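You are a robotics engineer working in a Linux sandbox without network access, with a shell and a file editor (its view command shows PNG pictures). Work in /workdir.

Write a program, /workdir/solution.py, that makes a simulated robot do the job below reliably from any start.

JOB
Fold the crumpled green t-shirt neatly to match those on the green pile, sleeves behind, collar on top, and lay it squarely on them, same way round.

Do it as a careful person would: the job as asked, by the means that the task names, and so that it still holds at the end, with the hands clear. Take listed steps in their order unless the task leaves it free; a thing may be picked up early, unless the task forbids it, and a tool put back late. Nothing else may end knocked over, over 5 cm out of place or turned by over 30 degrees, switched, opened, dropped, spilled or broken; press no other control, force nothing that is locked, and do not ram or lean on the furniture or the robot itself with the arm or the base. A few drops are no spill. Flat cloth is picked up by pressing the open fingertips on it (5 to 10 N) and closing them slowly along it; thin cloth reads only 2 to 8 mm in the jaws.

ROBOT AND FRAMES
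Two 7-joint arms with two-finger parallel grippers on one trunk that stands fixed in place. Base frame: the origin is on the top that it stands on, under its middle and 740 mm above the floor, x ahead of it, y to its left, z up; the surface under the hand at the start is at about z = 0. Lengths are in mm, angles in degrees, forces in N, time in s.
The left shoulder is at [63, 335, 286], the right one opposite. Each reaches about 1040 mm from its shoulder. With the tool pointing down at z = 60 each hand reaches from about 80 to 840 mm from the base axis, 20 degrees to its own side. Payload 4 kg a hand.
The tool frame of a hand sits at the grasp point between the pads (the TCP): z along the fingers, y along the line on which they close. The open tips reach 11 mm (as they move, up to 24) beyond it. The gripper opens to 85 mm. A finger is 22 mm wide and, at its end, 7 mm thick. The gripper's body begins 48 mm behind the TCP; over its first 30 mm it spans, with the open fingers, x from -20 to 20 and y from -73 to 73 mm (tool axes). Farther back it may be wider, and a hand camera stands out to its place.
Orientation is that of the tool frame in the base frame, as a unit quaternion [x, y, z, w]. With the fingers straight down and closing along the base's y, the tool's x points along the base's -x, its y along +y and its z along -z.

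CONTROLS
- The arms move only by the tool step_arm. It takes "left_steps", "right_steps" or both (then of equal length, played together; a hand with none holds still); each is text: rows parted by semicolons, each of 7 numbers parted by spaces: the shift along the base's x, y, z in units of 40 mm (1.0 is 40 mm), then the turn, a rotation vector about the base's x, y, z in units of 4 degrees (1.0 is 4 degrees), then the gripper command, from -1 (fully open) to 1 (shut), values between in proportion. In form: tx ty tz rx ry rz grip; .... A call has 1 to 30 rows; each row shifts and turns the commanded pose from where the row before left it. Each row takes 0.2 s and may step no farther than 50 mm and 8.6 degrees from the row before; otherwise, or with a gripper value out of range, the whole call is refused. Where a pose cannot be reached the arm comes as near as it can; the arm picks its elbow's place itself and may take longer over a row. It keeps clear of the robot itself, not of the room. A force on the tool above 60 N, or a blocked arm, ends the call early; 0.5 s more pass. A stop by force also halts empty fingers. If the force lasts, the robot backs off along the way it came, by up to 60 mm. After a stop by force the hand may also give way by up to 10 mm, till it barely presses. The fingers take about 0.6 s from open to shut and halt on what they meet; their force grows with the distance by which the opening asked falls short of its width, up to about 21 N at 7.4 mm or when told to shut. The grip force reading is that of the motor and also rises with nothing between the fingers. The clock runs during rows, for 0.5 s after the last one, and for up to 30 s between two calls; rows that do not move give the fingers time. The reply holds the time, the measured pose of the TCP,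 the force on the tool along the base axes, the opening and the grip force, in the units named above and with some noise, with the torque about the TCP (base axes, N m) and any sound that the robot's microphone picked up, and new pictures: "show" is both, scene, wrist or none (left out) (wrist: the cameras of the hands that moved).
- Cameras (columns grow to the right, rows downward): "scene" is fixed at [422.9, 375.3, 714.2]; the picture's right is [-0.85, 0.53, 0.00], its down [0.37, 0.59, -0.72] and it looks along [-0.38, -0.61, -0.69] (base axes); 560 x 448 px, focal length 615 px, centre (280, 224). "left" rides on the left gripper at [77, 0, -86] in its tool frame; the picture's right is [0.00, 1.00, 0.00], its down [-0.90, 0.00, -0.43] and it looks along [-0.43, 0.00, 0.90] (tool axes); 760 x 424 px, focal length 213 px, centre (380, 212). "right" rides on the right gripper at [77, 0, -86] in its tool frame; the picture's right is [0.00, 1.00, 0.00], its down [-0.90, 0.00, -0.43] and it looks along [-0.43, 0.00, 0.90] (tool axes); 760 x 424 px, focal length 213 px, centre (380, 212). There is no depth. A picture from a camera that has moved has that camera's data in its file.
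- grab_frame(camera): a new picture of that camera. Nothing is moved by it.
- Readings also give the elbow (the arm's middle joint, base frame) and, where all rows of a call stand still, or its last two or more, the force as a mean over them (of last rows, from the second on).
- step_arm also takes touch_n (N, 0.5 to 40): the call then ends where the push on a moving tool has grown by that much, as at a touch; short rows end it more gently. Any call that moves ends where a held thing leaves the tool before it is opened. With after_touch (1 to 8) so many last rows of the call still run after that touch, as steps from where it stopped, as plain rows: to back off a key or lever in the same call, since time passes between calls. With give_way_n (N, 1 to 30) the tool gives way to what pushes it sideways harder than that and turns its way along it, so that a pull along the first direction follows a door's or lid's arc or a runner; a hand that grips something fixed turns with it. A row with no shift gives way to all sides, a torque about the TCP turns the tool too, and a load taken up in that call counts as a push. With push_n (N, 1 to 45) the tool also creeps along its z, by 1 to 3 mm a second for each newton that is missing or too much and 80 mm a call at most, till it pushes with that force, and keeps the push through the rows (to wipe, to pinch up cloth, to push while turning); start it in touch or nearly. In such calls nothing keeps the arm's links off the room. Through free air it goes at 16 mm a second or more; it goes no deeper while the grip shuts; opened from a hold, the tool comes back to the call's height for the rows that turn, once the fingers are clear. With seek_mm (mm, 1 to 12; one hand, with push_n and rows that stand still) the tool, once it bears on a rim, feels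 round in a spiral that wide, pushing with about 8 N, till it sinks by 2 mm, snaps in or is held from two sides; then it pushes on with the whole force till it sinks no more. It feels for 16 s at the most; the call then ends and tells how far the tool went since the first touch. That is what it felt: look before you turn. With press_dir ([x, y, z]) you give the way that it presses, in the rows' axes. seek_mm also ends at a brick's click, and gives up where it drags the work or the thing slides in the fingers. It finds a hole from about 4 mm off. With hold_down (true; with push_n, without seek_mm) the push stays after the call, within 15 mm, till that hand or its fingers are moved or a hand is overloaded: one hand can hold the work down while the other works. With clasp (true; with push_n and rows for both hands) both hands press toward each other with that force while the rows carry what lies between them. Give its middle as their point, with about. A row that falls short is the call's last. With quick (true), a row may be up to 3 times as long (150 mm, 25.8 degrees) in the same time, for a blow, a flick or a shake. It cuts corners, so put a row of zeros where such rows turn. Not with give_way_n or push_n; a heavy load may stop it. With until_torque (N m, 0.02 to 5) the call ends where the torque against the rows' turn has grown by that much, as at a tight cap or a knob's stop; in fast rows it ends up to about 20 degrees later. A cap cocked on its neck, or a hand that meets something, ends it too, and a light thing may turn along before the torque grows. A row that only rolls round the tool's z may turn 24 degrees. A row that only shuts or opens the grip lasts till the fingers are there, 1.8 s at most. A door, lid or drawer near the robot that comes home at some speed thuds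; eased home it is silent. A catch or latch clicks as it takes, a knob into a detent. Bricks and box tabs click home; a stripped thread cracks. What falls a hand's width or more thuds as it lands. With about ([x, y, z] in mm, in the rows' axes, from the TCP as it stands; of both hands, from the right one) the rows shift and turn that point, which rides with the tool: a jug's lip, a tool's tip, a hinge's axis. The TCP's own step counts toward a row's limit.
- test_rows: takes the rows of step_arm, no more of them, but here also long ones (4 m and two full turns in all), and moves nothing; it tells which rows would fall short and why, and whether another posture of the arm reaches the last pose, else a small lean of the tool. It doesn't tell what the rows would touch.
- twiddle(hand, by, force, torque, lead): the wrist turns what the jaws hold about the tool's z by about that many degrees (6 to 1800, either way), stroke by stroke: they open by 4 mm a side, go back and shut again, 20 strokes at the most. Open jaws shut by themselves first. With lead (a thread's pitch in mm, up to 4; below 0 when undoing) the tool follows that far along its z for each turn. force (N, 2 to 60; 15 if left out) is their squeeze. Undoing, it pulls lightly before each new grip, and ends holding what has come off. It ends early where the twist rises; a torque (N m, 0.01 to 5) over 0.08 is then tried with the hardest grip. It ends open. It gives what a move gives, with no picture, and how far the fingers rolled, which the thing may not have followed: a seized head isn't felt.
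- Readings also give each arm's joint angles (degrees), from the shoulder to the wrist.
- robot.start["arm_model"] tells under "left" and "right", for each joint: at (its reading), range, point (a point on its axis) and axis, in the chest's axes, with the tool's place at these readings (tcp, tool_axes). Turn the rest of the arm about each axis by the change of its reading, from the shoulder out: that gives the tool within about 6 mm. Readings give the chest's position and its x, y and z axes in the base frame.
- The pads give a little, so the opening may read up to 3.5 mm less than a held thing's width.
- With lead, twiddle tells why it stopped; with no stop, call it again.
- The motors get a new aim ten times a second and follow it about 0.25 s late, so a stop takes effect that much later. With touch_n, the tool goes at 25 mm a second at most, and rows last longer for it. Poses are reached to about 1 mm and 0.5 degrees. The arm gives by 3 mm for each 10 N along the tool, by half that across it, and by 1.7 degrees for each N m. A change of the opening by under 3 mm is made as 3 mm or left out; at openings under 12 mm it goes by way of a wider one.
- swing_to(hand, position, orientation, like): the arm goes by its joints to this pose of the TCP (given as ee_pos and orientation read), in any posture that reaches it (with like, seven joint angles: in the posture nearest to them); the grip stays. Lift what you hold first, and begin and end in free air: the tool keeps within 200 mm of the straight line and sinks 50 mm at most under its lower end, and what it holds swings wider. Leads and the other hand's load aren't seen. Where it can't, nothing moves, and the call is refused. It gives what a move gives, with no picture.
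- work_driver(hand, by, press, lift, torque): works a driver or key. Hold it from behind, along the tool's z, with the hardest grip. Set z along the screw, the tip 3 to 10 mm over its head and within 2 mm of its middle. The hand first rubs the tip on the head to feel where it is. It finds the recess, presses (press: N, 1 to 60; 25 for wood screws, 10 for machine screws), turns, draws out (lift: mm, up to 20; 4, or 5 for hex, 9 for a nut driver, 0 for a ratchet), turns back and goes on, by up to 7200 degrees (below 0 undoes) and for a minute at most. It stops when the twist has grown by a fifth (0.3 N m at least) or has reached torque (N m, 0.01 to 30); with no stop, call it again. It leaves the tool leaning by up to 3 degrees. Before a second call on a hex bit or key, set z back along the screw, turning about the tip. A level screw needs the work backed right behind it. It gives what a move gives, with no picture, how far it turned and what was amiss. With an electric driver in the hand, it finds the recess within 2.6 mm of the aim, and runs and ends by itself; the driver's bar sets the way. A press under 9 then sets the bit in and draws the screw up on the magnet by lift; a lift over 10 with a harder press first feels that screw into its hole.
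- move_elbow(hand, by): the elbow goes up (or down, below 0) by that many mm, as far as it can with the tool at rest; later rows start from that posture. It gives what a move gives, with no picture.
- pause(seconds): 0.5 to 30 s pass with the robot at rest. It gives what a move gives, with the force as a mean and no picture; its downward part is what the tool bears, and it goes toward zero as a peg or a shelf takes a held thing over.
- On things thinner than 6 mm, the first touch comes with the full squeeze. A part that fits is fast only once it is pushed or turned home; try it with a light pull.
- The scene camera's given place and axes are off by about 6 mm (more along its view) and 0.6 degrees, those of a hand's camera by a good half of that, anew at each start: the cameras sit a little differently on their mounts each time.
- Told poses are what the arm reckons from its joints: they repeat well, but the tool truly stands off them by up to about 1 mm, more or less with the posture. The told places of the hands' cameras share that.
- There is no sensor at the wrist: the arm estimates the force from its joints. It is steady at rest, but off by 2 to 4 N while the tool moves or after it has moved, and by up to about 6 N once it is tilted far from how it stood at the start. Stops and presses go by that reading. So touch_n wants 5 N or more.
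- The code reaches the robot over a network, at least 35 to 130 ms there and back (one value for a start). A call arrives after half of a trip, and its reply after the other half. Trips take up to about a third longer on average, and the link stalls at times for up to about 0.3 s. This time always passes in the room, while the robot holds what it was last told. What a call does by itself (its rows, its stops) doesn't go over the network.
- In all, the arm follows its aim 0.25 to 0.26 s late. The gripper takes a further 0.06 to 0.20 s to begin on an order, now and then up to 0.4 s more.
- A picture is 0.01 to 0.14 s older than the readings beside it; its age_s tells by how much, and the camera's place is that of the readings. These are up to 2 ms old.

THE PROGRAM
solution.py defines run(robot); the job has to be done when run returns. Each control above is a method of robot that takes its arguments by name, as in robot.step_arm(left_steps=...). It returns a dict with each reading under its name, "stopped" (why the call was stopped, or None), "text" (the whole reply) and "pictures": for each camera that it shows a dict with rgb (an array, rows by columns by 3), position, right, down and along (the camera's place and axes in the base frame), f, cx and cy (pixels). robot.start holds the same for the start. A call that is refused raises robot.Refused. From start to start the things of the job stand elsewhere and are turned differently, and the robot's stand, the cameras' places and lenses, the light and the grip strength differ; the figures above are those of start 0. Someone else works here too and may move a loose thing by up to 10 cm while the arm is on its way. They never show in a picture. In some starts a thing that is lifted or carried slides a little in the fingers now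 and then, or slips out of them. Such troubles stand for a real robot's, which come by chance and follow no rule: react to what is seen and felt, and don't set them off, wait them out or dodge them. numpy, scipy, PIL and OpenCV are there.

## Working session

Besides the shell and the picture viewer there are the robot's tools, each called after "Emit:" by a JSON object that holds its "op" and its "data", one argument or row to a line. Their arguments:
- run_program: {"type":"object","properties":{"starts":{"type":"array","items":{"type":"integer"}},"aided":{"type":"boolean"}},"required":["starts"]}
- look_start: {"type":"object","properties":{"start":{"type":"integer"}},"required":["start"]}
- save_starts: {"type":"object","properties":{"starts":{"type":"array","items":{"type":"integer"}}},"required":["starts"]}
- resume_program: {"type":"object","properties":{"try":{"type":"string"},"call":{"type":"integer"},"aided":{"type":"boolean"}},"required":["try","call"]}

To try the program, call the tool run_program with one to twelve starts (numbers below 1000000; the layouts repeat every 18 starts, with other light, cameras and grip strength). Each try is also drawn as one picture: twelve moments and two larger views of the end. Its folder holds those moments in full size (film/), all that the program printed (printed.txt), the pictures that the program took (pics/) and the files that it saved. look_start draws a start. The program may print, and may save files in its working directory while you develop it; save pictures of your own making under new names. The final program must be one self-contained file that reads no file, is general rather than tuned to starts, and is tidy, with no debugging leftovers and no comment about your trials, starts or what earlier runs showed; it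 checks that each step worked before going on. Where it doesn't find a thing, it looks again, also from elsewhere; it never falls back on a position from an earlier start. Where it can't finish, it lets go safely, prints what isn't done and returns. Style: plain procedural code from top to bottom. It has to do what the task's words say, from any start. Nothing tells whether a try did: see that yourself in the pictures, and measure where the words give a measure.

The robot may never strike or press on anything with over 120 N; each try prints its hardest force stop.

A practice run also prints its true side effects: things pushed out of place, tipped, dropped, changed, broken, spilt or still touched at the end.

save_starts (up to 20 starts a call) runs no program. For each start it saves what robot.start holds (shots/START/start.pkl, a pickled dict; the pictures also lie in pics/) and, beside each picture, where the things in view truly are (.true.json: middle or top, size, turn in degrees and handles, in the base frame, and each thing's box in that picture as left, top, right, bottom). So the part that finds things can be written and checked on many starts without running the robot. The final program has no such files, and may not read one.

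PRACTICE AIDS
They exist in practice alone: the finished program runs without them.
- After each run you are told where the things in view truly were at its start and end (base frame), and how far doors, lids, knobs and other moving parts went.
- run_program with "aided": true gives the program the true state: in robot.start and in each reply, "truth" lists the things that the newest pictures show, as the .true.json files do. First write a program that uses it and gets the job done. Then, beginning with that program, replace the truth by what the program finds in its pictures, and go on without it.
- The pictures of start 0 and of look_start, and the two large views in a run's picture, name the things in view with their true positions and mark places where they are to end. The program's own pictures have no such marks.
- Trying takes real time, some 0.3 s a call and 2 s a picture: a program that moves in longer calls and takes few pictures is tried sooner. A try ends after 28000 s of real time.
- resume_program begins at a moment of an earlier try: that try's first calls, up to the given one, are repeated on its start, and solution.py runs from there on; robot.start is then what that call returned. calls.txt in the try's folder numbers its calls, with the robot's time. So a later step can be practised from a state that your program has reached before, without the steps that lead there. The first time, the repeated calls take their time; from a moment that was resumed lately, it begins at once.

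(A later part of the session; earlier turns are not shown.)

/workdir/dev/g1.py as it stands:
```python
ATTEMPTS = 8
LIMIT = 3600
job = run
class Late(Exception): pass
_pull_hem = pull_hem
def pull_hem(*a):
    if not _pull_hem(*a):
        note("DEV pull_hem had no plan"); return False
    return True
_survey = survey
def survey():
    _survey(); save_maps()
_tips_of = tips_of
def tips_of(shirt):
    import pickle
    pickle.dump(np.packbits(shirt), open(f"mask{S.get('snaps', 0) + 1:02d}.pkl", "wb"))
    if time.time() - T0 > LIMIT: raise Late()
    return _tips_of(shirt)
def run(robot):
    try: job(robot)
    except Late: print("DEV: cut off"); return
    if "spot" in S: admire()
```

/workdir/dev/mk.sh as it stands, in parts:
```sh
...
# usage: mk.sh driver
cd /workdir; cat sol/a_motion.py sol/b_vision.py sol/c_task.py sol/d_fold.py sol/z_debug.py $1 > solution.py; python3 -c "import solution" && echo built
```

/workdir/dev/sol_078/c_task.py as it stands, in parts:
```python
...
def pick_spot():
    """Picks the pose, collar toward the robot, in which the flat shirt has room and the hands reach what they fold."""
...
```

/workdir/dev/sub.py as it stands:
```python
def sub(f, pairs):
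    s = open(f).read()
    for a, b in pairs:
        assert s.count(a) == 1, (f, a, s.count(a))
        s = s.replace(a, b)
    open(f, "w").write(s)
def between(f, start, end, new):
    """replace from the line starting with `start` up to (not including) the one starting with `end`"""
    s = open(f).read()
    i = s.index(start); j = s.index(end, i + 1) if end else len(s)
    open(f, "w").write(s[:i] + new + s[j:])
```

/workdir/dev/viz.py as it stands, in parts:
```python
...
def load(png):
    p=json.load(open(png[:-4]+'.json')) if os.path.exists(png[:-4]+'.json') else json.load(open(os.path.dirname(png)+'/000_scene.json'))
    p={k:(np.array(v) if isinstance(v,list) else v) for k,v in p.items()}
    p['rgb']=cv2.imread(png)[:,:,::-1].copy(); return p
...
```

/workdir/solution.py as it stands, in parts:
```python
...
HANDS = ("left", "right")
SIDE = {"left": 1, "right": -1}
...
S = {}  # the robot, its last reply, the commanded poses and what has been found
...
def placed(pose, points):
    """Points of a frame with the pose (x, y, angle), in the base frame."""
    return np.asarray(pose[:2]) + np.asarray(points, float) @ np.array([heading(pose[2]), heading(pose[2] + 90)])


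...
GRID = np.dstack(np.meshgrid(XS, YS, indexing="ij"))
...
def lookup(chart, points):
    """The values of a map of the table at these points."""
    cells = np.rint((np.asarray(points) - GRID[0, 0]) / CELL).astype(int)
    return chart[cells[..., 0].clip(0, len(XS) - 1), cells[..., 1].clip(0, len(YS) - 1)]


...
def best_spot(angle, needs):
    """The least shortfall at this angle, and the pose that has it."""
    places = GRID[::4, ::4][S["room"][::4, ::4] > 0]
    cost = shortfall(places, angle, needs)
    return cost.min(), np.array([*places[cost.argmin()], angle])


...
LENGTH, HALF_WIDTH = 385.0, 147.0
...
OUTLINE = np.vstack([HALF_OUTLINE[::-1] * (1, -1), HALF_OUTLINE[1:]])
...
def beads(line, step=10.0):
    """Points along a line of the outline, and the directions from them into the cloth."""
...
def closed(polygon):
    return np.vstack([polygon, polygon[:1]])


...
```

```bash
cd /workdir; cat sol/b_vision.py
```

```text
# ---------------------------------------------------------------- pictures

CELL = 2.0
XS, YS = np.arange(20, 860, CELL), np.arange(-940, 760, CELL)
GRID = np.dstack(np.meshgrid(XS, YS, indexing="ij"))
GREEN = 0.17  # how much greener than the table the cloth is at its edge (log of the colour ratio)
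OWN_FINGERS = np.array([(60, 424), (160, 300), (230, 285), (282, 238), (314, 238), (314, 345), (446, 345), (446, 238),
                        (478, 238), (530, 285), (600, 300), (700, 424)])


def lookup(chart, points):
    """The values of a map of the table at these points."""
    cells = np.rint((np.asarray(points) - GRID[0, 0]) / CELL).astype(int)
    return chart[cells[..., 0].clip(0, len(XS) - 1), cells[..., 1].clip(0, len(YS) - 1)]


def depth_in(mask):
    """The distance to the edge of a mask: above zero within it, below zero outside."""
    return CELL * (ndi.distance_transform_edt(mask) - ndi.distance_transform_edt(~mask)) + np.where(mask, -0.5, 0.5) * CELL


def sample(picture, points, z, blur=0.6):
    """The log colours that a picture shows at these points of a level plane, and where it shows them at all."""
    rays = np.dstack([points, np.full(points.shape[:2], z)]) - np.asarray(picture["position"])
    along = np.maximum(rays @ np.asarray(picture["along"]), 1e-3)
    u = (picture["cx"] - 0.5 + picture["f"] * (rays @ np.asarray(picture["right"])) / along).astype(np.float32)
    v = (picture["cy"] - 0.5 + picture["f"] * (rays @ np.asarray(picture["down"])) / along).astype(np.float32)
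    colours = np.log(cv2.GaussianBlur(picture["rgb"].astype(np.float32), (0, 0), blur) + 4)
    clear = np.ones(colours.shape[:2], np.uint8)
    cv2.fillPoly(clear, [OWN_FINGERS], 0)
    return cv2.remap(colours, u, v, cv2.INTER_LINEAR), cv2.remap(clear, u, v, cv2.INTER_NEAREST) > 0


def hue(colours):
    """Red and blue against green."""
    return colours[..., ::2] - colours[..., 1:2]


def greenness(h, colours):
    return -(hue(colours) - S["table hue"][h]).max(axis=-1)


def camera_axes(picture):
    return np.array([picture["right"], picture["down"], picture["along"]], float)


def remounted(views, errors):
    """The views with each hand's camera moved by its error: a shift and a turn, in the camera's axes."""
    moved = []
    for h, picture in views:
        axes = camera_axes(picture)
        right, down, along = rotation(-np.radians(errors[h][3:])) @ axes
        moved.append((h, dict(picture, position=picture["position"] + errors[h][:3] @ axes, right=right, down=down, along=along)))
    return moved


def pictures(hands=HANDS):
    return remounted([(h, S["reply"]["pictures"][h]) for h in hands], S["mount errors"])


def landmarks(picture):
    """Small marks on the things below a camera: their places, the rays to them in its axes, and their looks."""
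    colours, shown = sample(picture, GRID, 30, 0.5)
    grey = colours.mean(axis=2)
    grey = np.clip(128 + 100 * (grey - cv2.GaussianBlur(grey, (0, 0), 20)), 0, 255).astype(np.uint8)
    near = np.linalg.norm(GRID - picture["position"][:2], axis=2) < 1.5 * picture["position"][2]
    sift = cv2.SIFT_create(contrastThreshold=0.02)
    keys = sift.detect(grey, (ndi.binary_erosion(shown, iterations=8) & near).astype(np.uint8))
    keys = {key.pt: cv2.KeyPoint(*key.pt, key.size, 0, key.response, key.octave) for key in keys if key.size < 10}
    keys, looks = sift.compute(grey, list(keys.values()))
    places = GRID[0, 0] + CELL * (np.array([key.pt for key in keys]).reshape(-1, 2)[:, ::-1] - 0.25)
    return places, (np.c_[places, np.full(len(places), 30)] - picture["position"]) @ camera_axes(picture).T, looks


def mount_errors(views):
    """How each camera is off its told place: so that the rays from any two views to the same mark meet."""
    marks, pairs = [landmarks(picture) for _, picture in views], []
    for a, b in itertools.combinations([k for k, mark in enumerate(marks) if len(mark[0]) > 1], 2):
        unlike = cdist(marks[a][2], marks[b][2]) + 1000 * (cdist(marks[a][0], marks[b][0]) > 70)
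        match, (best, second) = unlike.argmin(axis=1), np.sort(unlike, axis=1)[:, :2].T
        sure = (unlike.argmin(axis=0)[match] == np.arange(len(match))) & (best < np.minimum(0.7 * second, 250))
        pairs.append((a, b, marks[a][1][sure], marks[b][1][match[sure]]))

    def misfit(x, tolerance):
        cameras = [picture for _, picture in remounted(views, dict(zip(HANDS, x.reshape(2, 6))))]
        parts = [x / np.tile([4, 4, 7, 0.4, 0.4, 0.4], 2)]
        for a, b, rays_a, rays_b in pairs:
            across = np.cross(rays_a @ camera_axes(cameras[a]), rays_b @ camera_axes(cameras[b]))
            miss = across @ (cameras[a]["position"] - cameras[b]["position"]) / np.linalg.norm(across, axis=1)
            parts.append(np.sign(miss) * np.sqrt(np.log1p((miss / tolerance) ** 2)))
        return np.concatenate(parts)

    errors = np.zeros(12)
    for tolerance in (8, 2.5, 1):
        errors = least_squares(misfit, errors, args=(tolerance,)).x
    note("mount errors", sum(len(pair[2]) for pair in pairs), errors)
    return dict(zip(HANDS, errors.reshape(2, 6)))


def table_hue(picture):
    """The commonest hue below a camera; it stands for the table in that camera's colour cast."""
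    colours, seen = sample(picture, GRID, 0, 2.0)
    near = seen & (np.linalg.norm(GRID - picture["position"][:2], axis=2) < 300)
    hues = hue(colours)[near]
    hues = hues[hues.max(axis=1) > -0.22]
    counts, reds, blues = np.histogram2d(*hues.T, bins=100, range=[[-0.5, 0.5]] * 2)
    i, j = np.unravel_index(ndi.gaussian_filter(counts, 1.5).argmax(), counts.shape)
    return np.array([reds[i], blues[j]]) + 0.005


def green_map(views, z):
    """Where all the views that reach show green at that height, and where any view reaches."""
    votes, seen = np.ones(GRID.shape[:2], bool), np.zeros(GRID.shape[:2], bool)
    for h, picture in views:
        colours, shown = sample(picture, GRID, z)
        votes &= ndi.binary_closing(shown & (greenness(h, colours) > GREEN), iterations=6) | ~shown
        seen |= shown
    return votes & seen, seen


def patches(mask, least=4000):
    """The connected parts of a mask with their holes filled, largest first."""
    labels, count = ndi.label(ndi.binary_opening(mask, iterations=2))
    areas = ndi.sum(np.ones(mask.shape), labels, range(1, count + 1)) * CELL ** 2
    return [ndi.binary_fill_holes(labels == k + 1) for k in np.argsort(-areas) if areas[k] > least]


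def print_on(views, mask, z):
    """The points of a patch of cloth that show the white print."""
    inner = ndi.binary_erosion(mask, iterations=3)
    best = np.zeros((0, 2))
    for h, picture in views:
        colours, shown = sample(picture, GRID, z)
        if (inner & shown).any():
            red = colours[..., 0] - np.median(colours[..., 0][inner & shown])
            tint = hue(colours) - S["table hue"][h]
            white = inner & shown & (red > 0.45) & (greenness(h, colours) < GREEN) & (tint[..., 0] > tint[..., 1] + 0.03)
            if white.sum() > len(best):
                best = GRID[white]
    return best


def drawn(polygon):
    mask = np.zeros(GRID.shape[:2], np.uint8)
    cv2.fillPoly(mask, [np.rint((np.asarray(polygon) - GRID[0, 0])[:, ::-1] / CELL * 16).astype(np.int32)], 1, shift=4)
    return mask > 0


def hull(points):
    return drawn(cv2.convexHull(points.astype(np.float32))[:, 0])


def edge_along(mask, start, direction, limit=260):
    """The first point outside a mask on the way from a point within it."""
    way = np.asarray(start) + np.arange(0, limit, 0.5)[:, None] * direction
    return way[np.argmin(lookup(mask, way))]


def box_of(mask):
    """The pose of the rectangle round a patch, along the patch's mirror line, and its two sizes."""
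    points = GRID[mask]
    centre, rough = points.mean(axis=0), cv2.minAreaRect(points.astype(np.float32))[2]
    angles = [rough + quarter + turn for quarter in (0, 90) for turn in np.arange(-8, 8.1, 0.5)]
    angle = max(angles, key=lambda a: lookup(mask, placed((*centre, a), local((*centre, a), points) * (1, -1))).mean())
    flat = local((*centre, angle), points)
    low, high = flat.min(axis=0) - CELL / 2, flat.max(axis=0) + CELL / 2
    return np.array([*placed((*centre, angle), (low + high) / 2), angle]), high - low


# ---------------------------------------------------------------- the table and the pile

def bare_and_taken(views):
    """Where these views show the bare table, and where they show a thing that is not green."""
    bare, taken, cloth = (np.zeros(GRID.shape[:2]) for _ in range(3))
    for h, picture in views:
        colours, shown = sample(picture, GRID, 0, 1.5)
        tint = hue(colours) - S["table hue"][h]
        plain = shown & (abs(tint).max(axis=2) < 0.085) & (tint[..., 0] - tint[..., 1] < 0.065)
        green = shown & (greenness(h, colours) > 0.06) & ndi.binary_dilation(greenness(h, colours) > GREEN, iterations=5)
        weight = 1 / np.linalg.norm(np.dstack([GRID, np.zeros(bare.shape)]) - picture["position"], axis=2) ** 6
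        bare += weight * plain
        cloth += weight * green
        taken += weight * (shown & ~plain & ~green)
    taken = ndi.binary_opening(taken > bare + cloth, iterations=3)
    return (bare > 0) & ~taken, taken


def map_table(views):
    """Maps the walls, the things on the table, and how well each hand reaches down to it and high over it."""
    bare, S["things"] = bare_and_taken(views)
    table = GRID[patches(ndi.binary_closing(bare, iterations=2))[0]]
    rim = np.vstack([table, table * (0, 1) - (100, 0), table * (1, 0) + (0, YS[-1] + 100)])
    S["walls"] = depth_in(hull(rim))
    S["low"], S["high"] = {}, {}
    for h in HANDS:
        own, other, trunk = (np.linalg.norm(GRID - at, axis=2) for at in (SHOULDER[h][:2], SHOULDER[OTHER[h]][:2], (0, 0)))
        S["low"][h] = np.minimum.reduce([own - 165, 710 - own, other - 150, trunk - 125, S["walls"] - 55, GRID[..., 0] - 140])
        S["high"][h] = np.minimum.reduce([own - 150, 800 - own, other - 170, trunk - 140, S["walls"] - 60, GRID[..., 0] - 115])


def map_room(shirt, other_cloth):
    """Maps how far it is from each place to the nearest thing but the shirt."""
    taken = (S["things"] & ~ndi.binary_dilation(shirt, iterations=6)) | (S["walls"] < 0)
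    for patch in other_cloth:
        taken |= hull(GRID[patch])
    for centre in (SHOULDER["left"][:2], SHOULDER["right"][:2], (0, 0)):
        taken |= np.linalg.norm(GRID - centre, axis=2) < 50
    S["room"] = depth_in(~taken)


def shortfall(places, angle, needs):
    """How far short these places fall, at this angle, of the needs: (map, points, value wanted, weight) each."""
    cost = 0
    for chart, points, wanted, weight in needs:
        values = lookup(chart, places[:, None] + placed((0, 0, angle), points))
        cost = cost + weight * (np.maximum(0, wanted - values) ** 2).mean(axis=1)
    return np.sqrt(cost)


def best_spot(angle, needs):
    """The least shortfall at this angle, and the pose that has it."""
    places = GRID[::4, ::4][S["room"][::4, ::4] > 0]
    cost = shortfall(places, angle, needs)
    return cost.min(), np.array([*places[cost.argmin()], angle])


def pile_in(views, z):
    """The pile as these views show it at that height: the squarest green patch that bears the print."""
    green, seen = green_map(views, z)
    found = []
    for patch in patches(green, 15000):
        pose, size = box_of(patch)
        fill = patch.sum() * CELL ** 2 / size.prod()
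        white = print_on(views, patch, z)
        if fill > 0.82 and len(white) > 40 and seen[ndi.binary_dilation(patch, iterations=2)].mean() > 0.995:
            quarters = round(wrap(bearing(white.mean(axis=0) - pose[:2]) - pose[2]) / 90)
            pose[2] = wrap(pose[2] + 90 * quarters)
            found.append((fill, {"pose": pose, "size": size[::-1] if quarters % 2 else size, "mask": patch}))
    return max(found, key=lambda item: item[0])[1] if found else None


def behind_pile(views):
    """The part of the table that the pile, with whatever lies on it, may hide from these views."""
    pile = S["pile"]
    corners = placed(pile["pose"], np.array([(1, 1), (1, -1), (-1, -1), (-1, 1)]) * (pile["size"] / 2 + 25))
    eyes = [np.asarray(picture["position"]) for _, picture in views]
    return hull(np.vstack([corners] + [eye[:2] + (corners - eye[:2]) * eye[2] / (eye[2] - pile["top"] - 55) for eye in eyes]))


def print_height(views, centre):
    """The height at which two views agree best on the cloth round a point."""
    points = centre + np.dstack(np.meshgrid(*[np.arange(-70, 71, 1.5)] * 2, indexing="ij"))
    scores = {}
    for z in range(10, 150):
        (a, seen_a), (b, seen_b) = (sample(picture, points, z) for _, picture in views)
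        both = seen_a & seen_b
        if both.mean() > 0.4:
            scores[z] = np.corrcoef(a[..., 0][both], b[..., 0][both])[0, 1]
    note("print height", max(scores, key=scores.get), max(scores.values()))
    return max(scores, key=scores.get)


def creased(views, pose, z):
    """The share of a folded shirt's chest, apart from its collar and print, that shows as dark creases."""
    u, v = np.meshgrid(np.arange(-100, 101, 1.5), np.arange(-90, 91, 1.5), indexing="ij")
    chest = (abs(u) < 78) & (abs(v) < 68) & (np.hypot(u + 85, v) > 80)
    shares = []
    for h, picture in views:
        colours, shown = sample(picture, placed(pose, np.dstack([u, v])), z, 0.8)
        plain = chest & shown & ~ndi.binary_dilation(greenness(h, colours) < GREEN, iterations=7)
        shares.append((plain & (ndi.grey_closing(colours[..., 1], 9) - colours[..., 1] > 0.2)).sum() / max(plain.sum(), 1))
    return min(shares)


# ---------------------------------------------------------------- the shirt's outline
# In the shirt's own frame u runs from the collar's tips to the hem and v across.

LENGTH, HALF_WIDTH = 385.0, 147.0
SLEEVE_END = np.array([98.0, 225.0])
HALF_OUTLINE = np.array([(18, 0), (14, 28), (0, 50), (26, 90), (48, 125), SLEEVE_END, (165, 190), (162, HALF_WIDTH), (LENGTH, HALF_WIDTH)])
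OUTLINE = np.vstack([HALF_OUTLINE[::-1] * (1, -1), HALF_OUTLINE[1:]])
YOKE = OUTLINE[2:-2]  # from cuff to cuff by way of the collar
SHOULDERS = OUTLINE[3:-3]  # the same without the cuffs
SKIRT = np.array([(235, HALF_WIDTH), (LENGTH, HALF_WIDTH), (LENGTH, -HALF_WIDTH), (235, -HALF_WIDTH)])  # the hem and the sides by it
SKIRTS = [SKIRT * (1, share) for share in (1, 0.93)]  # the sides may be tucked in
YOKE_FOLDED = np.c_[OUTLINE[:, 0].clip(SLEEVE_END[0] - 15), OUTLINE[:, 1]]


def beads(line, step=10.0):
    """Points along a line of the outline, and the directions from them into the cloth."""
    points, inward = [], []
    for a, b in zip(line, line[1:]):
        count = max(1, round(np.linalg.norm(b - a) / step))
        points += [a + (b - a) * (k + 0.5) / count for k in range(count)]
        inward += [heading(bearing(b - a) - 90)] * count
    return np.array(points), np.array(inward)


def closed(polygon):
    return np.vstack([polygon, polygon[:1]])


def settle(mask, line, pose):
    """Moves a pose till the line lies on the edge of the mask; also gives the share of it that does."""
    depth = depth_in(mask)
    points, inward = beads(line)
    middle = points.mean(axis=0)

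    def pose_of(x):
        return np.array([*placed((x[0], x[1], x[2] / 3), -middle), x[2] / 3])

    def depth_at(x, shift):
        cells = (placed(pose_of(x), points + shift * inward) - GRID[0, 0]) / CELL
        return ndi.map_coordinates(depth, cells.T, order=1, mode="nearest")

    def misfit(x):
        return np.log1p((depth_at(x, 0) / 4) ** 2).mean()

    start = np.array([*placed(pose, middle), pose[2] * 3])
    best = minimize(misfit, start, method="Nelder-Mead", options={"initial_simplex": start + 10 * np.eye(4, 3), "xatol": 0.2}).x
    return pose_of(best), np.mean((depth_at(best, 12) > 0) & (depth_at(best, -12) < 0))


def find_line(mask, line):
    """The pose in which a line of the outline fits the edge of the mask best, and how well."""
    signs = cv2.GaussianBlur(mask[::2, ::2].astype(np.float32), (0, 0), 1.5)
    points, inward = beads(line)
    middle = points.mean(axis=0)
    tries = []
    for angle in range(0, 360, 6):
        kernel = np.zeros((151, 151), np.float32)
        for shift in (12, -12):
            cells = np.rint(placed((0, 0, angle), points - middle + shift * inward) / (2 * CELL)).astype(int) + 75
            np.add.at(kernel, tuple(cells.T), shift)
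        score = cv2.filter2D(signs, -1, kernel, borderType=cv2.BORDER_CONSTANT)
        i, j = np.unravel_index(score.argmax(), score.shape)
        tries.append((score[i, j], (*placed((*GRID[2 * i, 2 * j], angle), -middle), angle)))
    return max((settle(mask, line, pose) for _, pose in sorted(tries, reverse=True)[:5]), key=lambda fit: fit[1])


def find_shirt(mask):
    """The shirt's pose, if most of its body shows; else None."""
    fits = [(outline, find_line(mask, closed(outline))[0]) for outline in (OUTLINE, YOKE_FOLDED)]
    note("   find_shirt", [(round(overlap(mask, placed(p, o)), 2), p) for o, p in fits])
    share, pose = max(((overlap(mask, placed(pose, outline)), pose) for outline, pose in fits), key=lambda item: item[0])
    return pose if share > 0.77 else None


def overlap(mask, polygon):
    shape = drawn(polygon)
    return (mask & shape).sum() / (mask | shape).sum()


def lies_flat(shirt, pose):
    """Whether the shirt has its full outline and length, with its shoulders and collar turned out."""
    flat = local(pose, GRID[shirt])
    length = min(np.ptp(flat[abs(flat[:, 1] - v) < 20, 0]) for v in (-50, 50))
    note("   flat", round(overlap(shirt, placed(pose, OUTLINE)), 3), round(settle(shirt, SHOULDERS, pose)[1], 2), round(length))
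    return overlap(shirt, placed(pose, OUTLINE)) > 0.915 and settle(shirt, SHOULDERS, pose)[1] > 0.8 and length > LENGTH - 13


def tip_toward(points, reach):
    """The point of the cloth that reaches farthest by this measure, and the bearing from there into the cloth."""
    tip = points[reach > reach.max() - 3]
    tip = tip[np.linalg.norm(tip - points[reach.argmax()], axis=1) < 15].mean(axis=0)
    inward = bearing(points[np.linalg.norm(points - tip, axis=1) < 40].mean(axis=0) - tip)
    return tip - 2 * heading(inward), inward


def tips_of(shirt):
    """The tips of the cloth: each with the bearing into the cloth, and with how much blunter it is than a square corner."""
    points, rim = GRID[shirt], GRID[shirt & ~ndi.binary_erosion(shirt)]
    near = cdist(rim, points) < 45
    share = near.sum(axis=1) * CELL ** 2 / (math.pi * 45 ** 2)
    tips = []
    while share.min() < 0.45:
        k = share.argmin()
        inward = bearing(points[near[k]].mean(axis=0) - rim[k])
        tips.append((rim[k] - heading(inward), inward, max(0, share[k] - 0.28)))
        share[np.linalg.norm(rim - rim[k], axis=1) < 60] = 1
    return tips


def corner(shirt, pose, near, outward):
    """The tip of the cloth near a point of the shirt's frame that lies farthest out in a direction of that frame."""
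    points = GRID[shirt]
    flat = local(pose, points)
    return tip_toward(points, flat @ unit(outward) - 3 * np.maximum(0, np.linalg.norm(flat - near, axis=1) - 80))
```

```bash
cd /workdir; grep -n "MISSED" -B8 -A3 runs/078_start220/log.txt | cut -c1-200 | head -60; grep -n "flat?\|spot" runs/078_start220/log.txt runs/078_start238/log.txt runs/069_start202/log.txt | cut -c1-200; ls runs/078_start220
```

```text
145-SPREAD ['hem'] [ 203.6 -216.6    1.3] skirt 0.98 [ 212.  -206.     0.1] yoke 1.0 [ 203.6 -216.6    1.3] area 119920 [2.1, 2.1]
146-   flat? 0.9521830202264843 [ 8.  -1.6] 219.89980614289792 [ 208.6 -212.9    1. ] [ 204. -204.    0.]
147-   flat 0.952 0.98 386
148-   chosen 28 -31 35 [(181, array([15. , -2.2])), (1, array([ 0. , -2.5]))]
149-   #89 [1111s t=306.7] l [568. -60.  98.] y1 l[ 0. -2.] g27.6 F[-1.  1.  1.] e 94 j 22 59 -38 55 32 74 125 | r [322.   7. 102.] y181 l[15. -2.] g27.6 F[-0. -1.  1.] e 107 j 36 32 -39 112 48 50 -10
150-   #90 [1112s t=308.4] l [567. -61.  31.] y1 l[-0. -2.] g27.6 F[-2. -0. -1.] e 99 j 22 63 -37 59 34 66 123 | r [322.   6.  34.] y181 l[15. -2.] g27.6 F[ 1. -1.  1.] e 102 j 42 39 -31 116 58 40 -11
151-   #91 [1118s t=310.4] l [568. -62.   6.] y1 l[ 0. -1.] g27.6 F[-3. -0. 12.] e 98 j 23 65 -36 59 35 64 122 | r [322.   7.   3.] y181 l[15. -2.] g27.6 F[1. 0. 2.] e 101 j 44 43 -28 117 64 38 -120 |
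152-   #92 [1136s t=313.0] l [567. -73.  14.] y1 l[ 0. -2.] g0.0 F[-1.  1.  0.] e 97 j 24 65 -36 58 34 65 123 | r [322.  -6.  20.] y181 l[15. -2.] g2.3 F[ 0.  0. -1.] e 99 j 42 40 -29 118 62 38 -118 |
153:MISSED NIP ['left'] [0.0]
154-   #93 [1142s t=314.3] l [567. -74.   5.] y1 l[ 0. -2.] g28.3 F[0. 1. 1.] e 98 j 24 66 -36 58 34 65 123 | r [322.  -6.  20.] y181 l[15. -2.] g2.3 F[ 0. -0. -1.] e 100 j 42 40 -29 118 62 38 -118 |
155-   #94 [1146s t=315.1] l [567. -61.  31.] y1 l[ 0. -2.] g35.2 F[-0.  0. -0.] e 99 j 22 63 -36 59 34 66 123 | r [322.  -6.  20.] y181 l[15. -2.] g2.3 F[ 0. -0. -1.] e 100 j 42 40 -29 118 62 38 -118
156-   #95 [1157s t=317.2] l [567. -62.  10.] y1 l[ 0. -2.] g35.2 F[-1. -0.  1.] e 98 j 23 64 -36 60 35 64 122 | r [322.  -6.  20.] y181 l[15. -2.] g2.3 F[ 0. -0. -1.] e 100 j 42 40 -29 118 62 38 -118
157-   #96 [1170s t=319.9] l [564. -80.  26.] y1 l[-0. -2.] g0.0 F[-1. -0. -2.] e 95 j 25 64 -36 56 34 67 123 | r [322.  -6.  20.] y181 l[15. -2.] g2.3 F[ 0.  0. -1.] e 100 j 42 40 -29 118 62 38 -118 
158:MISSED NIP ['left'] [0.0]
159-   #97 [1175s t=321.1] l [563. -80.  18.] y1 l[-0. -2.] g35.6 F[1. 1. 0.] e 96 j 25 65 -36 56 34 66 123 | r [322.  -6.  20.] y181 l[15. -2.] g2.3 F[ 0. -0. -1.] e 100 j 42 40 -29 118 62 38 -118 |
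160-   #98 [1183s t=322.5] l [563. -66.  32.] y1 l[-0. -2.] g42.3 F[0. 0. 0.] e 98 j 23 63 -36 59 33 66 123 | r [322.  -6.  20.] y181 l[15. -2.] g2.3 F[ 0. -0. -1.] e 100 j 42 40 -29 118 62 38 -118 |
161-   #99 [1195s t=324.7] l [563. -67.   9.] y1 l[ 0. -2.] g42.3 F[-2.  1.  1.] e 98 j 23 64 -35 60 34 64 122 | r [322.  -6.  20.] y181 l[15. -2.] g2.3 F[ 0. -0. -1.] e 100 j 42 40 -29 118 62 38 -118
162-   #100 [1209s t=327.3] l [565. -84.  25.] y1 l[ 0. -2.] g0.0 F[-0.  0. -1.] e 94 j 25 65 -36 56 34 67 123 | r [322.  -6.  20.] y181 l[15. -2.] g2.3 F[ 0. -0. -1.] e 100 j 42 40 -29 118 62 38 -118
163:MISSED NIP ['left'] [0.0]
164-   #101 [1215s t=328.6] l [564. -84.  16.] y1 l[ 0. -2.] g42.3 F[-0.  1. -0.] e 95 j 25 65 -36 56 34 66 123 | r [322.  -6.  20.] y181 l[15. -2.] g2.3 F[ 0.  0. -1.] e 100 j 42 40 -29 118 62 38 -11
165-TROUBLE the fingers did not catch the cloth
166-   #102 [1229s t=331.6] l [564. -85. 180.] y1 l[ 0. -2.] g42.1 F[ 0.  0. -1.] e 75 j 27 56 -38 42 30 86 128 | r [322.  -6. 181.] y181 l[15. -2.] g29.9 F[ 0.  0. -0.] e 93 j 30 23 -44 108 38 58 -91
runs/078_start220/log.txt:11:spot [ 204. -204.    0.] 33
runs/078_start220/log.txt:77:   flat? 0.5499177976209665 [-128.3  -12. ] 214.9086457732283 [  76.7 -214.4   -1. ] [ 204. -204.    0.]
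runs/078_start220/log.txt:90:   flat? 0.93696053736356 [0.1 0.4] 210.92672338007384 [ 203.9 -224.1    2.2] [ 204. -204.    0.]
runs/078_start220/log.txt:105:   flat? 0.8787899114569359 [-77.7   0.1] 206.97589581890477 [ 133.1 -200.5   -1.1] [ 204. -204.    0.]
runs/078_start220/log.txt:119:   flat? 0.9441576724542469 [18.8 11.2] 222.1981825578403 [ 225.4 -190.3   -2. ] [ 204. -204.    0.]
runs/078_start220/log.txt:133:   flat? 0.9030319309673304 [-72.7  -1.9] 218.73166259071996 [ 138.  -197.5  359.2] [ 204. -204.    0.]
runs/078_start220/log.txt:146:   flat? 0.9521830202264843 [ 8.  -1.6] 219.89980614289792 [ 208.6 -212.9    1. ] [ 204. -204.    0.]
runs/078_start220/log.txt:176:   flat? 0.9502883733123607 [ 8.1 -0.6] 218.0051087953536 [ 209.7 -210.3    0.8] [ 204. -204.    0.]
runs/078_start220/log.txt:191:   flat? 0.8775605680868839 [-73.8   4.3] 215.62945050533696 [ 133.7 -202.4    0.4] [ 204. -204.    0.]
runs/078_start220/log.txt:204:   flat? 0.9519933829611249 [ 33.9 -17.1] 220.19774680546323 [ 237.9 -246.1    3.8] [ 204. -204.    0.]
runs/078_start220/log.txt:218:   flat? 0.8976675701904092 [-72.1   8.1] 218.26082974741092 [ 134.8 -199.5    0.5] [ 204. -204.    0.]
runs/078_start220/log.txt:231:   flat? 0.9534129636369653 [ 36.  -16.1] 219.99627423804677 [ 239.8 -247.5    4.4] [ 204. -204.    0.]
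runs/078_start220/log.txt:245:   flat? 0.9012899983246775 [-72.3   9.7] 216.38553831682736 [ 134.7 -200.7    0.2] [ 204. -204.    0.]
runs/078_start220/log.txt:258:   flat? 0.949590749642718 [ 6.1 -3.1] 220.88102268519324 [ 205.6 -223.6    2.8] [ 204. -204.    0.]
runs/078_start238/log.txt:12:spot [ 204. -212.    0.] 30
runs/078_start238/log.txt:91:   flat? 0.6862771064393313 [-93.9  22. ] 218.20207893716073 [ 112.2 -210.5    2.8] [ 204. -212.    0.]
runs/078_start238/log.txt:150:   flat? 0.6908821847778562 [-103.     6.2] 202.9204691441607 [ 101.9 -202.3   -0.9] [ 204. -212.    0.]
runs/078_start238/log.txt:163:   flat? 0.9252760449678087 [ 0.5 -1.9] 202.81764945531162 [ 202.3 -219.5    0.7] [ 204. -212.    0.]
runs/069_start202/log.txt:11:spot [ 212. -204.    0.] 31
runs/069_start202/log.txt:75:   flat? 0.5762104986531765 [-123.7  -30.2] 200.05846616670578 [  95.5 -177.3  350.5] [ 212. -204.    0.]
runs/069_start202/log.txt:88:   flat? 0.8438014584803576 [ 34.1 -28.2] 191.52174283546 [ 249.  -248.3    1.5] [ 212. -204.    0.]
runs/069_start202/log.txt:102:   flat? 0.726430697982137 [-97.3 -14.7] 208.73284988358978 [ 116.2 -201.6   -3.5] [ 212. -204.    0.]
runs/069_start202/log.txt:115:   flat? 0.9370652867847182 [ 0.6 -0.9] 212.14404941985816 [ 212.4 -219.5    2. ] [ 212. -204.    0.]
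runs/069_start202/log.txt:130:   flat? 0.8422477769606205 [-75.9  13. ] 212.80992123890138 [ 139.1 -196.2   -0.2] [ 212. -204.    0.]
runs/069_start202/log.txt:143:   flat? 0.9618646875621231 [-0.7 -3.2] 216.985900917682 [ 209.7 -198.7   -1.3] [ 212. -204.    0.]
runs/069_start202/log.txt:172:   flat? 0.9619372577599629 [-0.3 -3.5] 218.92871335714688 [ 210.3 -198.1   -1.5] [ 212. -204.    0.]
runs/069_start202/log.txt:187:   flat? 0.850829653418975 [-68.1  -0.6] 217.97792649295118 [ 147.2 -209.9    0.9] [ 212. -204.    0.]
runs/069_start202/log.txt:200:   flat? 0.9565733896515312 [ 5.9 -2.6] 219.14852059686305 [ 215.6 -210.8    0.6] [ 212. -204.    0.]
calls.txt
film
film.png
log.txt
maps.pkl
mask02.pkl
mask03.pkl
mask04.pkl
mask05.pkl
mask06.pkl
mask07.pkl
mask08.pkl
mask09.pkl
mask10.pkl
mask11.pkl
mask12.pkl
mask13.pkl
mask14.pkl
mask15.pkl
mask16.pkl
mask17.pkl
mask18.pkl
pics
printed.txt
snap01.png
snap02.png
snap03.png
snap04.png
snap05.png
snap06.png
snap07.png
snap08.png
snap09.png
snap10.png
snap11.png
snap12.png
snap13.png
snap14.png
snap15.png
snap16.png
snap17.png
snap18.png
snap19.png
snap20.png
snap21.png
snap22.png
snap23.png
snap24.png
snap25.png
snap26.png
solution.py
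```

```bash
cd /workdir; cat > /tmp/t29.py <<'EOF'
import sys,pickle,os,glob,re
os.chdir('/tmp')
exec(open('/workdir/solution.py').read())
M=pickle.load(open('/workdir/runs/078_start220/maps.pkl','rb'))
print(M.keys())
room=M["room"]
for x in range(520,620,10):
    print(x,[int(lookup(room,(x,y))) for y in range(-90,30,10)])
EOF
python3 /tmp/t29.py; python3 - <<'EOF'
import json,glob
for f in glob.glob('/workdir/shots/4/pics/*.true.json')[:1]:
    print(open(f).read()[:2500])
EOF
cp runs/078_start220/snap13.png v/a.png; ls runs/078_start220/pics | head -50
```

```text
dict_keys(['walls', 'things', 'low', 'high', 'room', 'pile', 'spot', 'middle', 'table hue'])
520 [59, 49, 39, 30, 20, 11, 1, -7, -16, -25, -31, -31]
530 [59, 49, 39, 29, 19, 9, -1, -9, -19, -29, -38, -41]
540 [59, 49, 39, 29, 19, 9, -1, -11, -21, -31, -41, -50]
550 [59, 49, 39, 29, 19, 9, -1, -11, -21, -31, -41, -51]
560 [59, 49, 39, 29, 19, 9, -1, -11, -21, -31, -41, -51]
570 [59, 49, 39, 29, 19, 9, -1, -11, -21, -31, -41, -51]
580 [59, 49, 39, 29, 19, 9, -1, -11, -21, -31, -41, -51]
590 [58, 49, 39, 29, 19, 9, -1, -11, -21, -31, -41, -51]
600 [57, 47, 37, 27, 17, 7, -1, -11, -21, -31, -41, -51]
610 [57, 47, 37, 27, 17, 7, -3, -13, -22, -31, -41, -51]
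{"time_s": 0.0, "things": [{"name": "green t-shirt", "centre": [207.0, -274.0, 22.0], "corners": [[209.0, -166.0, 13.0], [113.0, -200.0, 10.0], [197.0, -366.0, 33.0], [310.0, -312.0, 9.0]], "top_z": 61.0, "own_corners": [[143.0, -309.0, 17.0], [152.0, -278.0, 2.0], [205.0, -303.0, 1.0], [174.0, -163.0, 1.0]], "lies_open": 0.23, "neck": [245.0, -265.0, 4.0], "box": [257, 215, 356, 323]}, {"name": "folded green t-shirt", "centre": [284.0, -632.0, 51.0], "size": [180.0, 199.0, 20.0], "yaw": -90.0, "tilt": 0, "foot_top_z": [41.0, 61.0], "box": [87, 365, 246, 448]}, {"name": "folded green t-shirt", "centre": [279.0, -631.0, 30.0], "size": [180.0, 199.0, 20.0], "yaw": -89.0, "tilt": 0, "foot_top_z": [18.0, 43.0]}, {"name": "folded green t-shirt", "centre": [285.0, -637.0, 10.0], "size": [180.0, 199.0, 20.0], "yaw": -91.0, "tilt": 0, "foot_top_z": [-2.0, 22.0]}, {"name": "folded purple t-shirt", "centre": [554.0, -496.0, 30.0], "size": [180.0, 199.0, 20.0], "yaw": -89.0, "tilt": 0, "foot_top_z": [18.0, 43.0], "box": [339, 430, 388, 448]}, {"name": "folded purple t-shirt", "centre": [560.0, -502.0, 10.0], "size": [180.0, 199.0, 20.0], "yaw": -91.0, "tilt": 0, "foot_top_z": [-2.0, 22.0]}, {"name": "peg basket", "centre": [575.0, 60.0, 25.0], "size": [160.0, 170.0, 50.0], "yaw": -90.0, "tilt": 0, "foot_top_z": [0.0, 50.0], "box": [524, 227, 560, 309]}]}
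000_left.json
000_left.png
000_right.json
000_right.png
000_scene.json
000_scene.png
001_left.json
001_left.png
001_right.json
001_right.png
002_left.json
002_left.png
002_right.json
002_right.png
003_left.json
003_left.png
003_right.json
003_right.png
005_left.json
005_left.png
005_right.json
005_right.png
006_left.json
006_left.png
006_right.json
006_right.png
007_left.json
007_left.png
007_right.json
007_right.png
009_right.json
009_right.png
010_left.json
010_left.png
010_right.json
010_right.png
026_left.json
026_left.png
026_right.json
026_right.png
039_left.json
039_left.png
039_right.json
039_right.png
059_left.json
059_left.png
059_right.json
059_right.png
072_left.json
072_left.png
```

View /workdir/v/a.png

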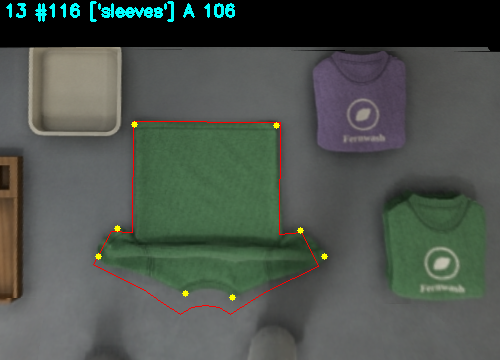

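```bash
cd /workdir; cat > /tmp/t29.py <<'EOF'
import sys,pickle,os,glob,re
os.chdir('/tmp')
exec(open('/workdir/solution.py').read())
def spot(w,want):
    needs = [(S["room"], beads(closed(OUTLINE), 30)[0], 60, 6), (GRID[..., 0], [(0, 0)], 270, 0.1), (S["walls"], OUTLINE[[0, -1]], 92, 20)]
    needs.append((S["room"], [(360,147),(360,-147)], want, w))
    for h in HANDS:
        needs.append((S["low"][h], np.array([(20, 62), (118, 217), (360, 147), (LENGTH, 62)]) * (1, SIDE[h]), 5, 2))
    cost, spot = min((best_spot(angle, needs) for angle in (0, -4, 4, -8, 8)), key=lambda spot: spot[0] + abs(spot[1][2]))
    return spot.astype(int), lookup(S["room"],placed(spot,[(360,147),(360,-147),(118,217),(118,-217)])).astype(int)
for r in sorted(glob.glob('/workdir/runs/069*')+glob.glob('/workdir/runs/078*'),key=lambda r:int(r[-3:])%18):
    S.update(pickle.load(open(r+'/maps.pkl','rb')))
    print(r[-3:],int(r[-3:])%18,*spot(0,45),*spot(4,45))
EOF
python3 /tmp/t29.py
```

```text
216 0 [220 -60   0] [ 39  41 145 119] [220 -60   0] [ 39  41 145 119]
200 2 [252  36   0] [ 43  39 165 113] [244  36   0] [ 43  40 165 113]
201 3 [204  76   0] [ 35  35 161 105] [204  76   0] [ 35  35 161 105]
202 4 [ 212 -204    0] [ 27  41 155 123] [ 204 -212    0] [ 35  35 163 115]
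220 4 [ 204 -204    0] [ 25  41 155 125] [ 204 -212    0] [ 33  33 163 117]
238 4 [ 204 -212    0] [ 33  41 161 115] [ 204 -212    0] [ 33  41 161 115]
203 5 [236  36   0] [ 43  42 167  53] [236  36   0] [ 43  42 167  53]
204 6 [244 -60   0] [ 37  39 163 117] [244 -60   0] [ 37  39 163 117]
222 6 [252 -68   0] [ 39  51 167 113] [252 -68   0] [ 39  51 167 113]
205 7 [ 204 -212    0] [ 33  33 161 115] [ 204 -212    0] [ 33  33 161 115]
241 7 [ 212 -212    0] [ 35  42 156 115] [ 204 -212    0] [ 37  43 162 115]
223 7 [ 204 -212    0] [ 31  39 161 115] [ 204 -212    0] [ 31  39 161 115]
206 8 [ 204 -212    0] [ 31  43 159 117] [ 196 -220    0] [ 39  37 167 109]
242 8 [ 204 -204    0] [ 25  41 155 125] [ 204 -212    0] [ 33  33 163 117]
224 8 [ 204 -212    0] [ 35  44 161 115] [ 196 -212    0] [ 36  45 161 115]
207 9 [212  84   0] [ 35  39 153 111] [212  84   0] [ 35  39 153 111]
208 10 [196  76   0] [ 53  39 175 105] [196  84   0] [ 45  47 167 101]
209 11 [260  36   0] [ 41  38 163 115] [236  36   0] [ 43  41 165 115]
210 12 [204 116   0] [ 31  29 163  95] [188 116   0] [ 31  31 178  95]
211 13 [188 -20   0] [ 33  35 164 111] [172 -12   0] [ 41  43 157 119]
231 15 [212 -60   0] [ 35  42 159 121] [212 -60   0] [ 35  42 159 121]
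250 16 [ 204 -180    0] [ 42  27 181  71] [ 196 -212    8] [ 48  48 195  83]
232 16 [ 236 -164    0] [ 37  39 165 113] [ 236 -164    0] [ 37  39 165 113]
233 17 [244 -68   0] [ 39  51 165 109] [244 -76   0] [ 47  43 173 101]
```

```bash
cd /workdir; sed -i 's/\*spot(4,45))/*spot(8,35))/' /tmp/t29.py; python3 /tmp/t29.py
```

```text
216 0 [220 -60   0] [ 39  41 145 119] [220 -60   0] [ 39  41 145 119]
200 2 [252  36   0] [ 43  39 165 113] [252  36   0] [ 43  39 165 113]
201 3 [204  76   0] [ 35  35 161 105] [204  76   0] [ 35  35 161 105]
202 4 [ 212 -204    0] [ 27  41 155 123] [ 204 -212    0] [ 35  35 163 115]
220 4 [ 204 -204    0] [ 25  41 155 125] [ 204 -212    0] [ 33  33 163 117]
238 4 [ 204 -212    0] [ 33  41 161 115] [ 204 -212    0] [ 33  41 161 115]
203 5 [236  36   0] [ 43  42 167  53] [236  36   0] [ 43  42 167  53]
204 6 [244 -60   0] [ 37  39 163 117] [244 -60   0] [ 37  39 163 117]
222 6 [252 -68   0] [ 39  51 167 113] [252 -68   0] [ 39  51 167 113]
205 7 [ 204 -212    0] [ 33  33 161 115] [ 204 -212    0] [ 33  33 161 115]
241 7 [ 212 -212    0] [ 35  42 156 115] [ 212 -212    0] [ 35  42 156 115]
223 7 [ 204 -212    0] [ 31  39 161 115] [ 204 -212    0] [ 31  39 161 115]
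206 8 [ 204 -212    0] [ 31  43 159 117] [ 204 -220    0] [ 39  35 161 109]
242 8 [ 204 -204    0] [ 25  41 155 125] [ 204 -212    0] [ 33  33 163 117]
224 8 [ 204 -212    0] [ 35  44 161 115] [ 204 -212    0] [ 35  44 161 115]
207 9 [212  84   0] [ 35  39 153 111] [212  84   0] [ 35  39 153 111]
208 10 [196  76   0] [ 53  39 175 105] [196  76   0] [ 53  39 175 105]
209 11 [260  36   0] [ 41  38 163 115] [260  36   0] [ 41  38 163 115]
210 12 [204 116   0] [ 31  29 163  95] [204 116   0] [ 31  29 163  95]
211 13 [188 -20   0] [ 33  35 164 111] [180 -20   0] [ 40  35 165 111]
231 15 [212 -60   0] [ 35  42 159 121] [212 -60   0] [ 35  42 159 121]
250 16 [ 204 -180    0] [ 42  27 181  71] [ 196 -196    4] [ 46  37 189  77]
232 16 [ 236 -164    0] [ 37  39 165 113] [ 236 -164    0] [ 37  39 165 113]
233 17 [244 -68   0] [ 39  51 165 109] [244 -68   0] [ 39  51 165 109]
```

```bash
cd /workdir; cat > /tmp/e.py <<'EOF'
import sys
sys.path.insert(0,'dev')
from sub import *
sub('sol/c_task.py',[
('''        needs.append((S["low"][h], np.array([(20, 62), (118, 217), (360, 147), (LENGTH, 62)]) * (1, SIDE[h]), 5, 2))
''','''        grips = np.array([(20, 62), (118, 217), (360, HALF_WIDTH), (LENGTH, 62)]) * (1, SIDE[h])
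        needs += [(S["low"][h], grips, 5, 2), (S["room"], grips, 35, 16)]
'''),
])
EOF
python3 /tmp/e.py; dev/mk.sh dev/g1.py; cat > /tmp/t30.py <<'EOF'
import sys,pickle,os,glob,re
os.chdir('/tmp')
exec(open('/workdir/solution.py').read())
def note(*a): pass
for r in sorted(glob.glob('/workdir/runs/069*')+glob.glob('/workdir/runs/078*'),key=lambda r:int(r[-3:])%18):
    S.update(pickle.load(open(r+'/maps.pkl','rb'))); old=S.pop("spot"); pick_spot()
    print(r[-3:],int(r[-3:])%18,old,S["spot"])
EOF
python3 /tmp/t30.py
```

```text
built
216 0 [220. -60.   0.] [220. -60.   0.]
200 2 [252.  36.   0.] [252.  36.   0.]
201 3 [204.  76.   0.] [204.  76.   0.]
202 4 [ 212. -204.    0.] [ 204. -212.    0.]
220 4 [ 204. -204.    0.] [ 204. -212.    0.]
238 4 [ 204. -212.    0.] [ 204. -212.    0.]
203 5 [236.  36.   0.] [236.  36.   0.]
204 6 [244. -60.   0.] [244. -60.   0.]
222 6 [252. -68.   0.] [252. -68.   0.]
205 7 [ 204. -212.    0.] [ 204. -212.    0.]
241 7 [ 212. -212.    0.] [ 212. -212.    0.]
223 7 [ 204. -212.    0.] [ 204. -212.    0.]
206 8 [ 204. -212.    0.] [ 204. -220.    0.]
242 8 [ 204. -204.    0.] [ 204. -212.    0.]
224 8 [ 204. -212.    0.] [ 204. -212.    0.]
207 9 [212.  84.   0.] [212.  84.   0.]
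208 10 [196.  76.   0.] [196.  76.   0.]
209 11 [260.  36.   0.] [260.  36.   0.]
210 12 [204. 116.   0.] [204. 116.   0.]
211 13 [188. -20.   0.] [180. -20.   0.]
231 15 [212. -60.   0.] [212. -60.   0.]
250 16 [ 204. -180.    0.] [ 196. -196.    4.]
232 16 [ 236. -164.    0.] [ 236. -164.    0.]
233 17 [244. -68.   0.] [244. -68.   0.]
```

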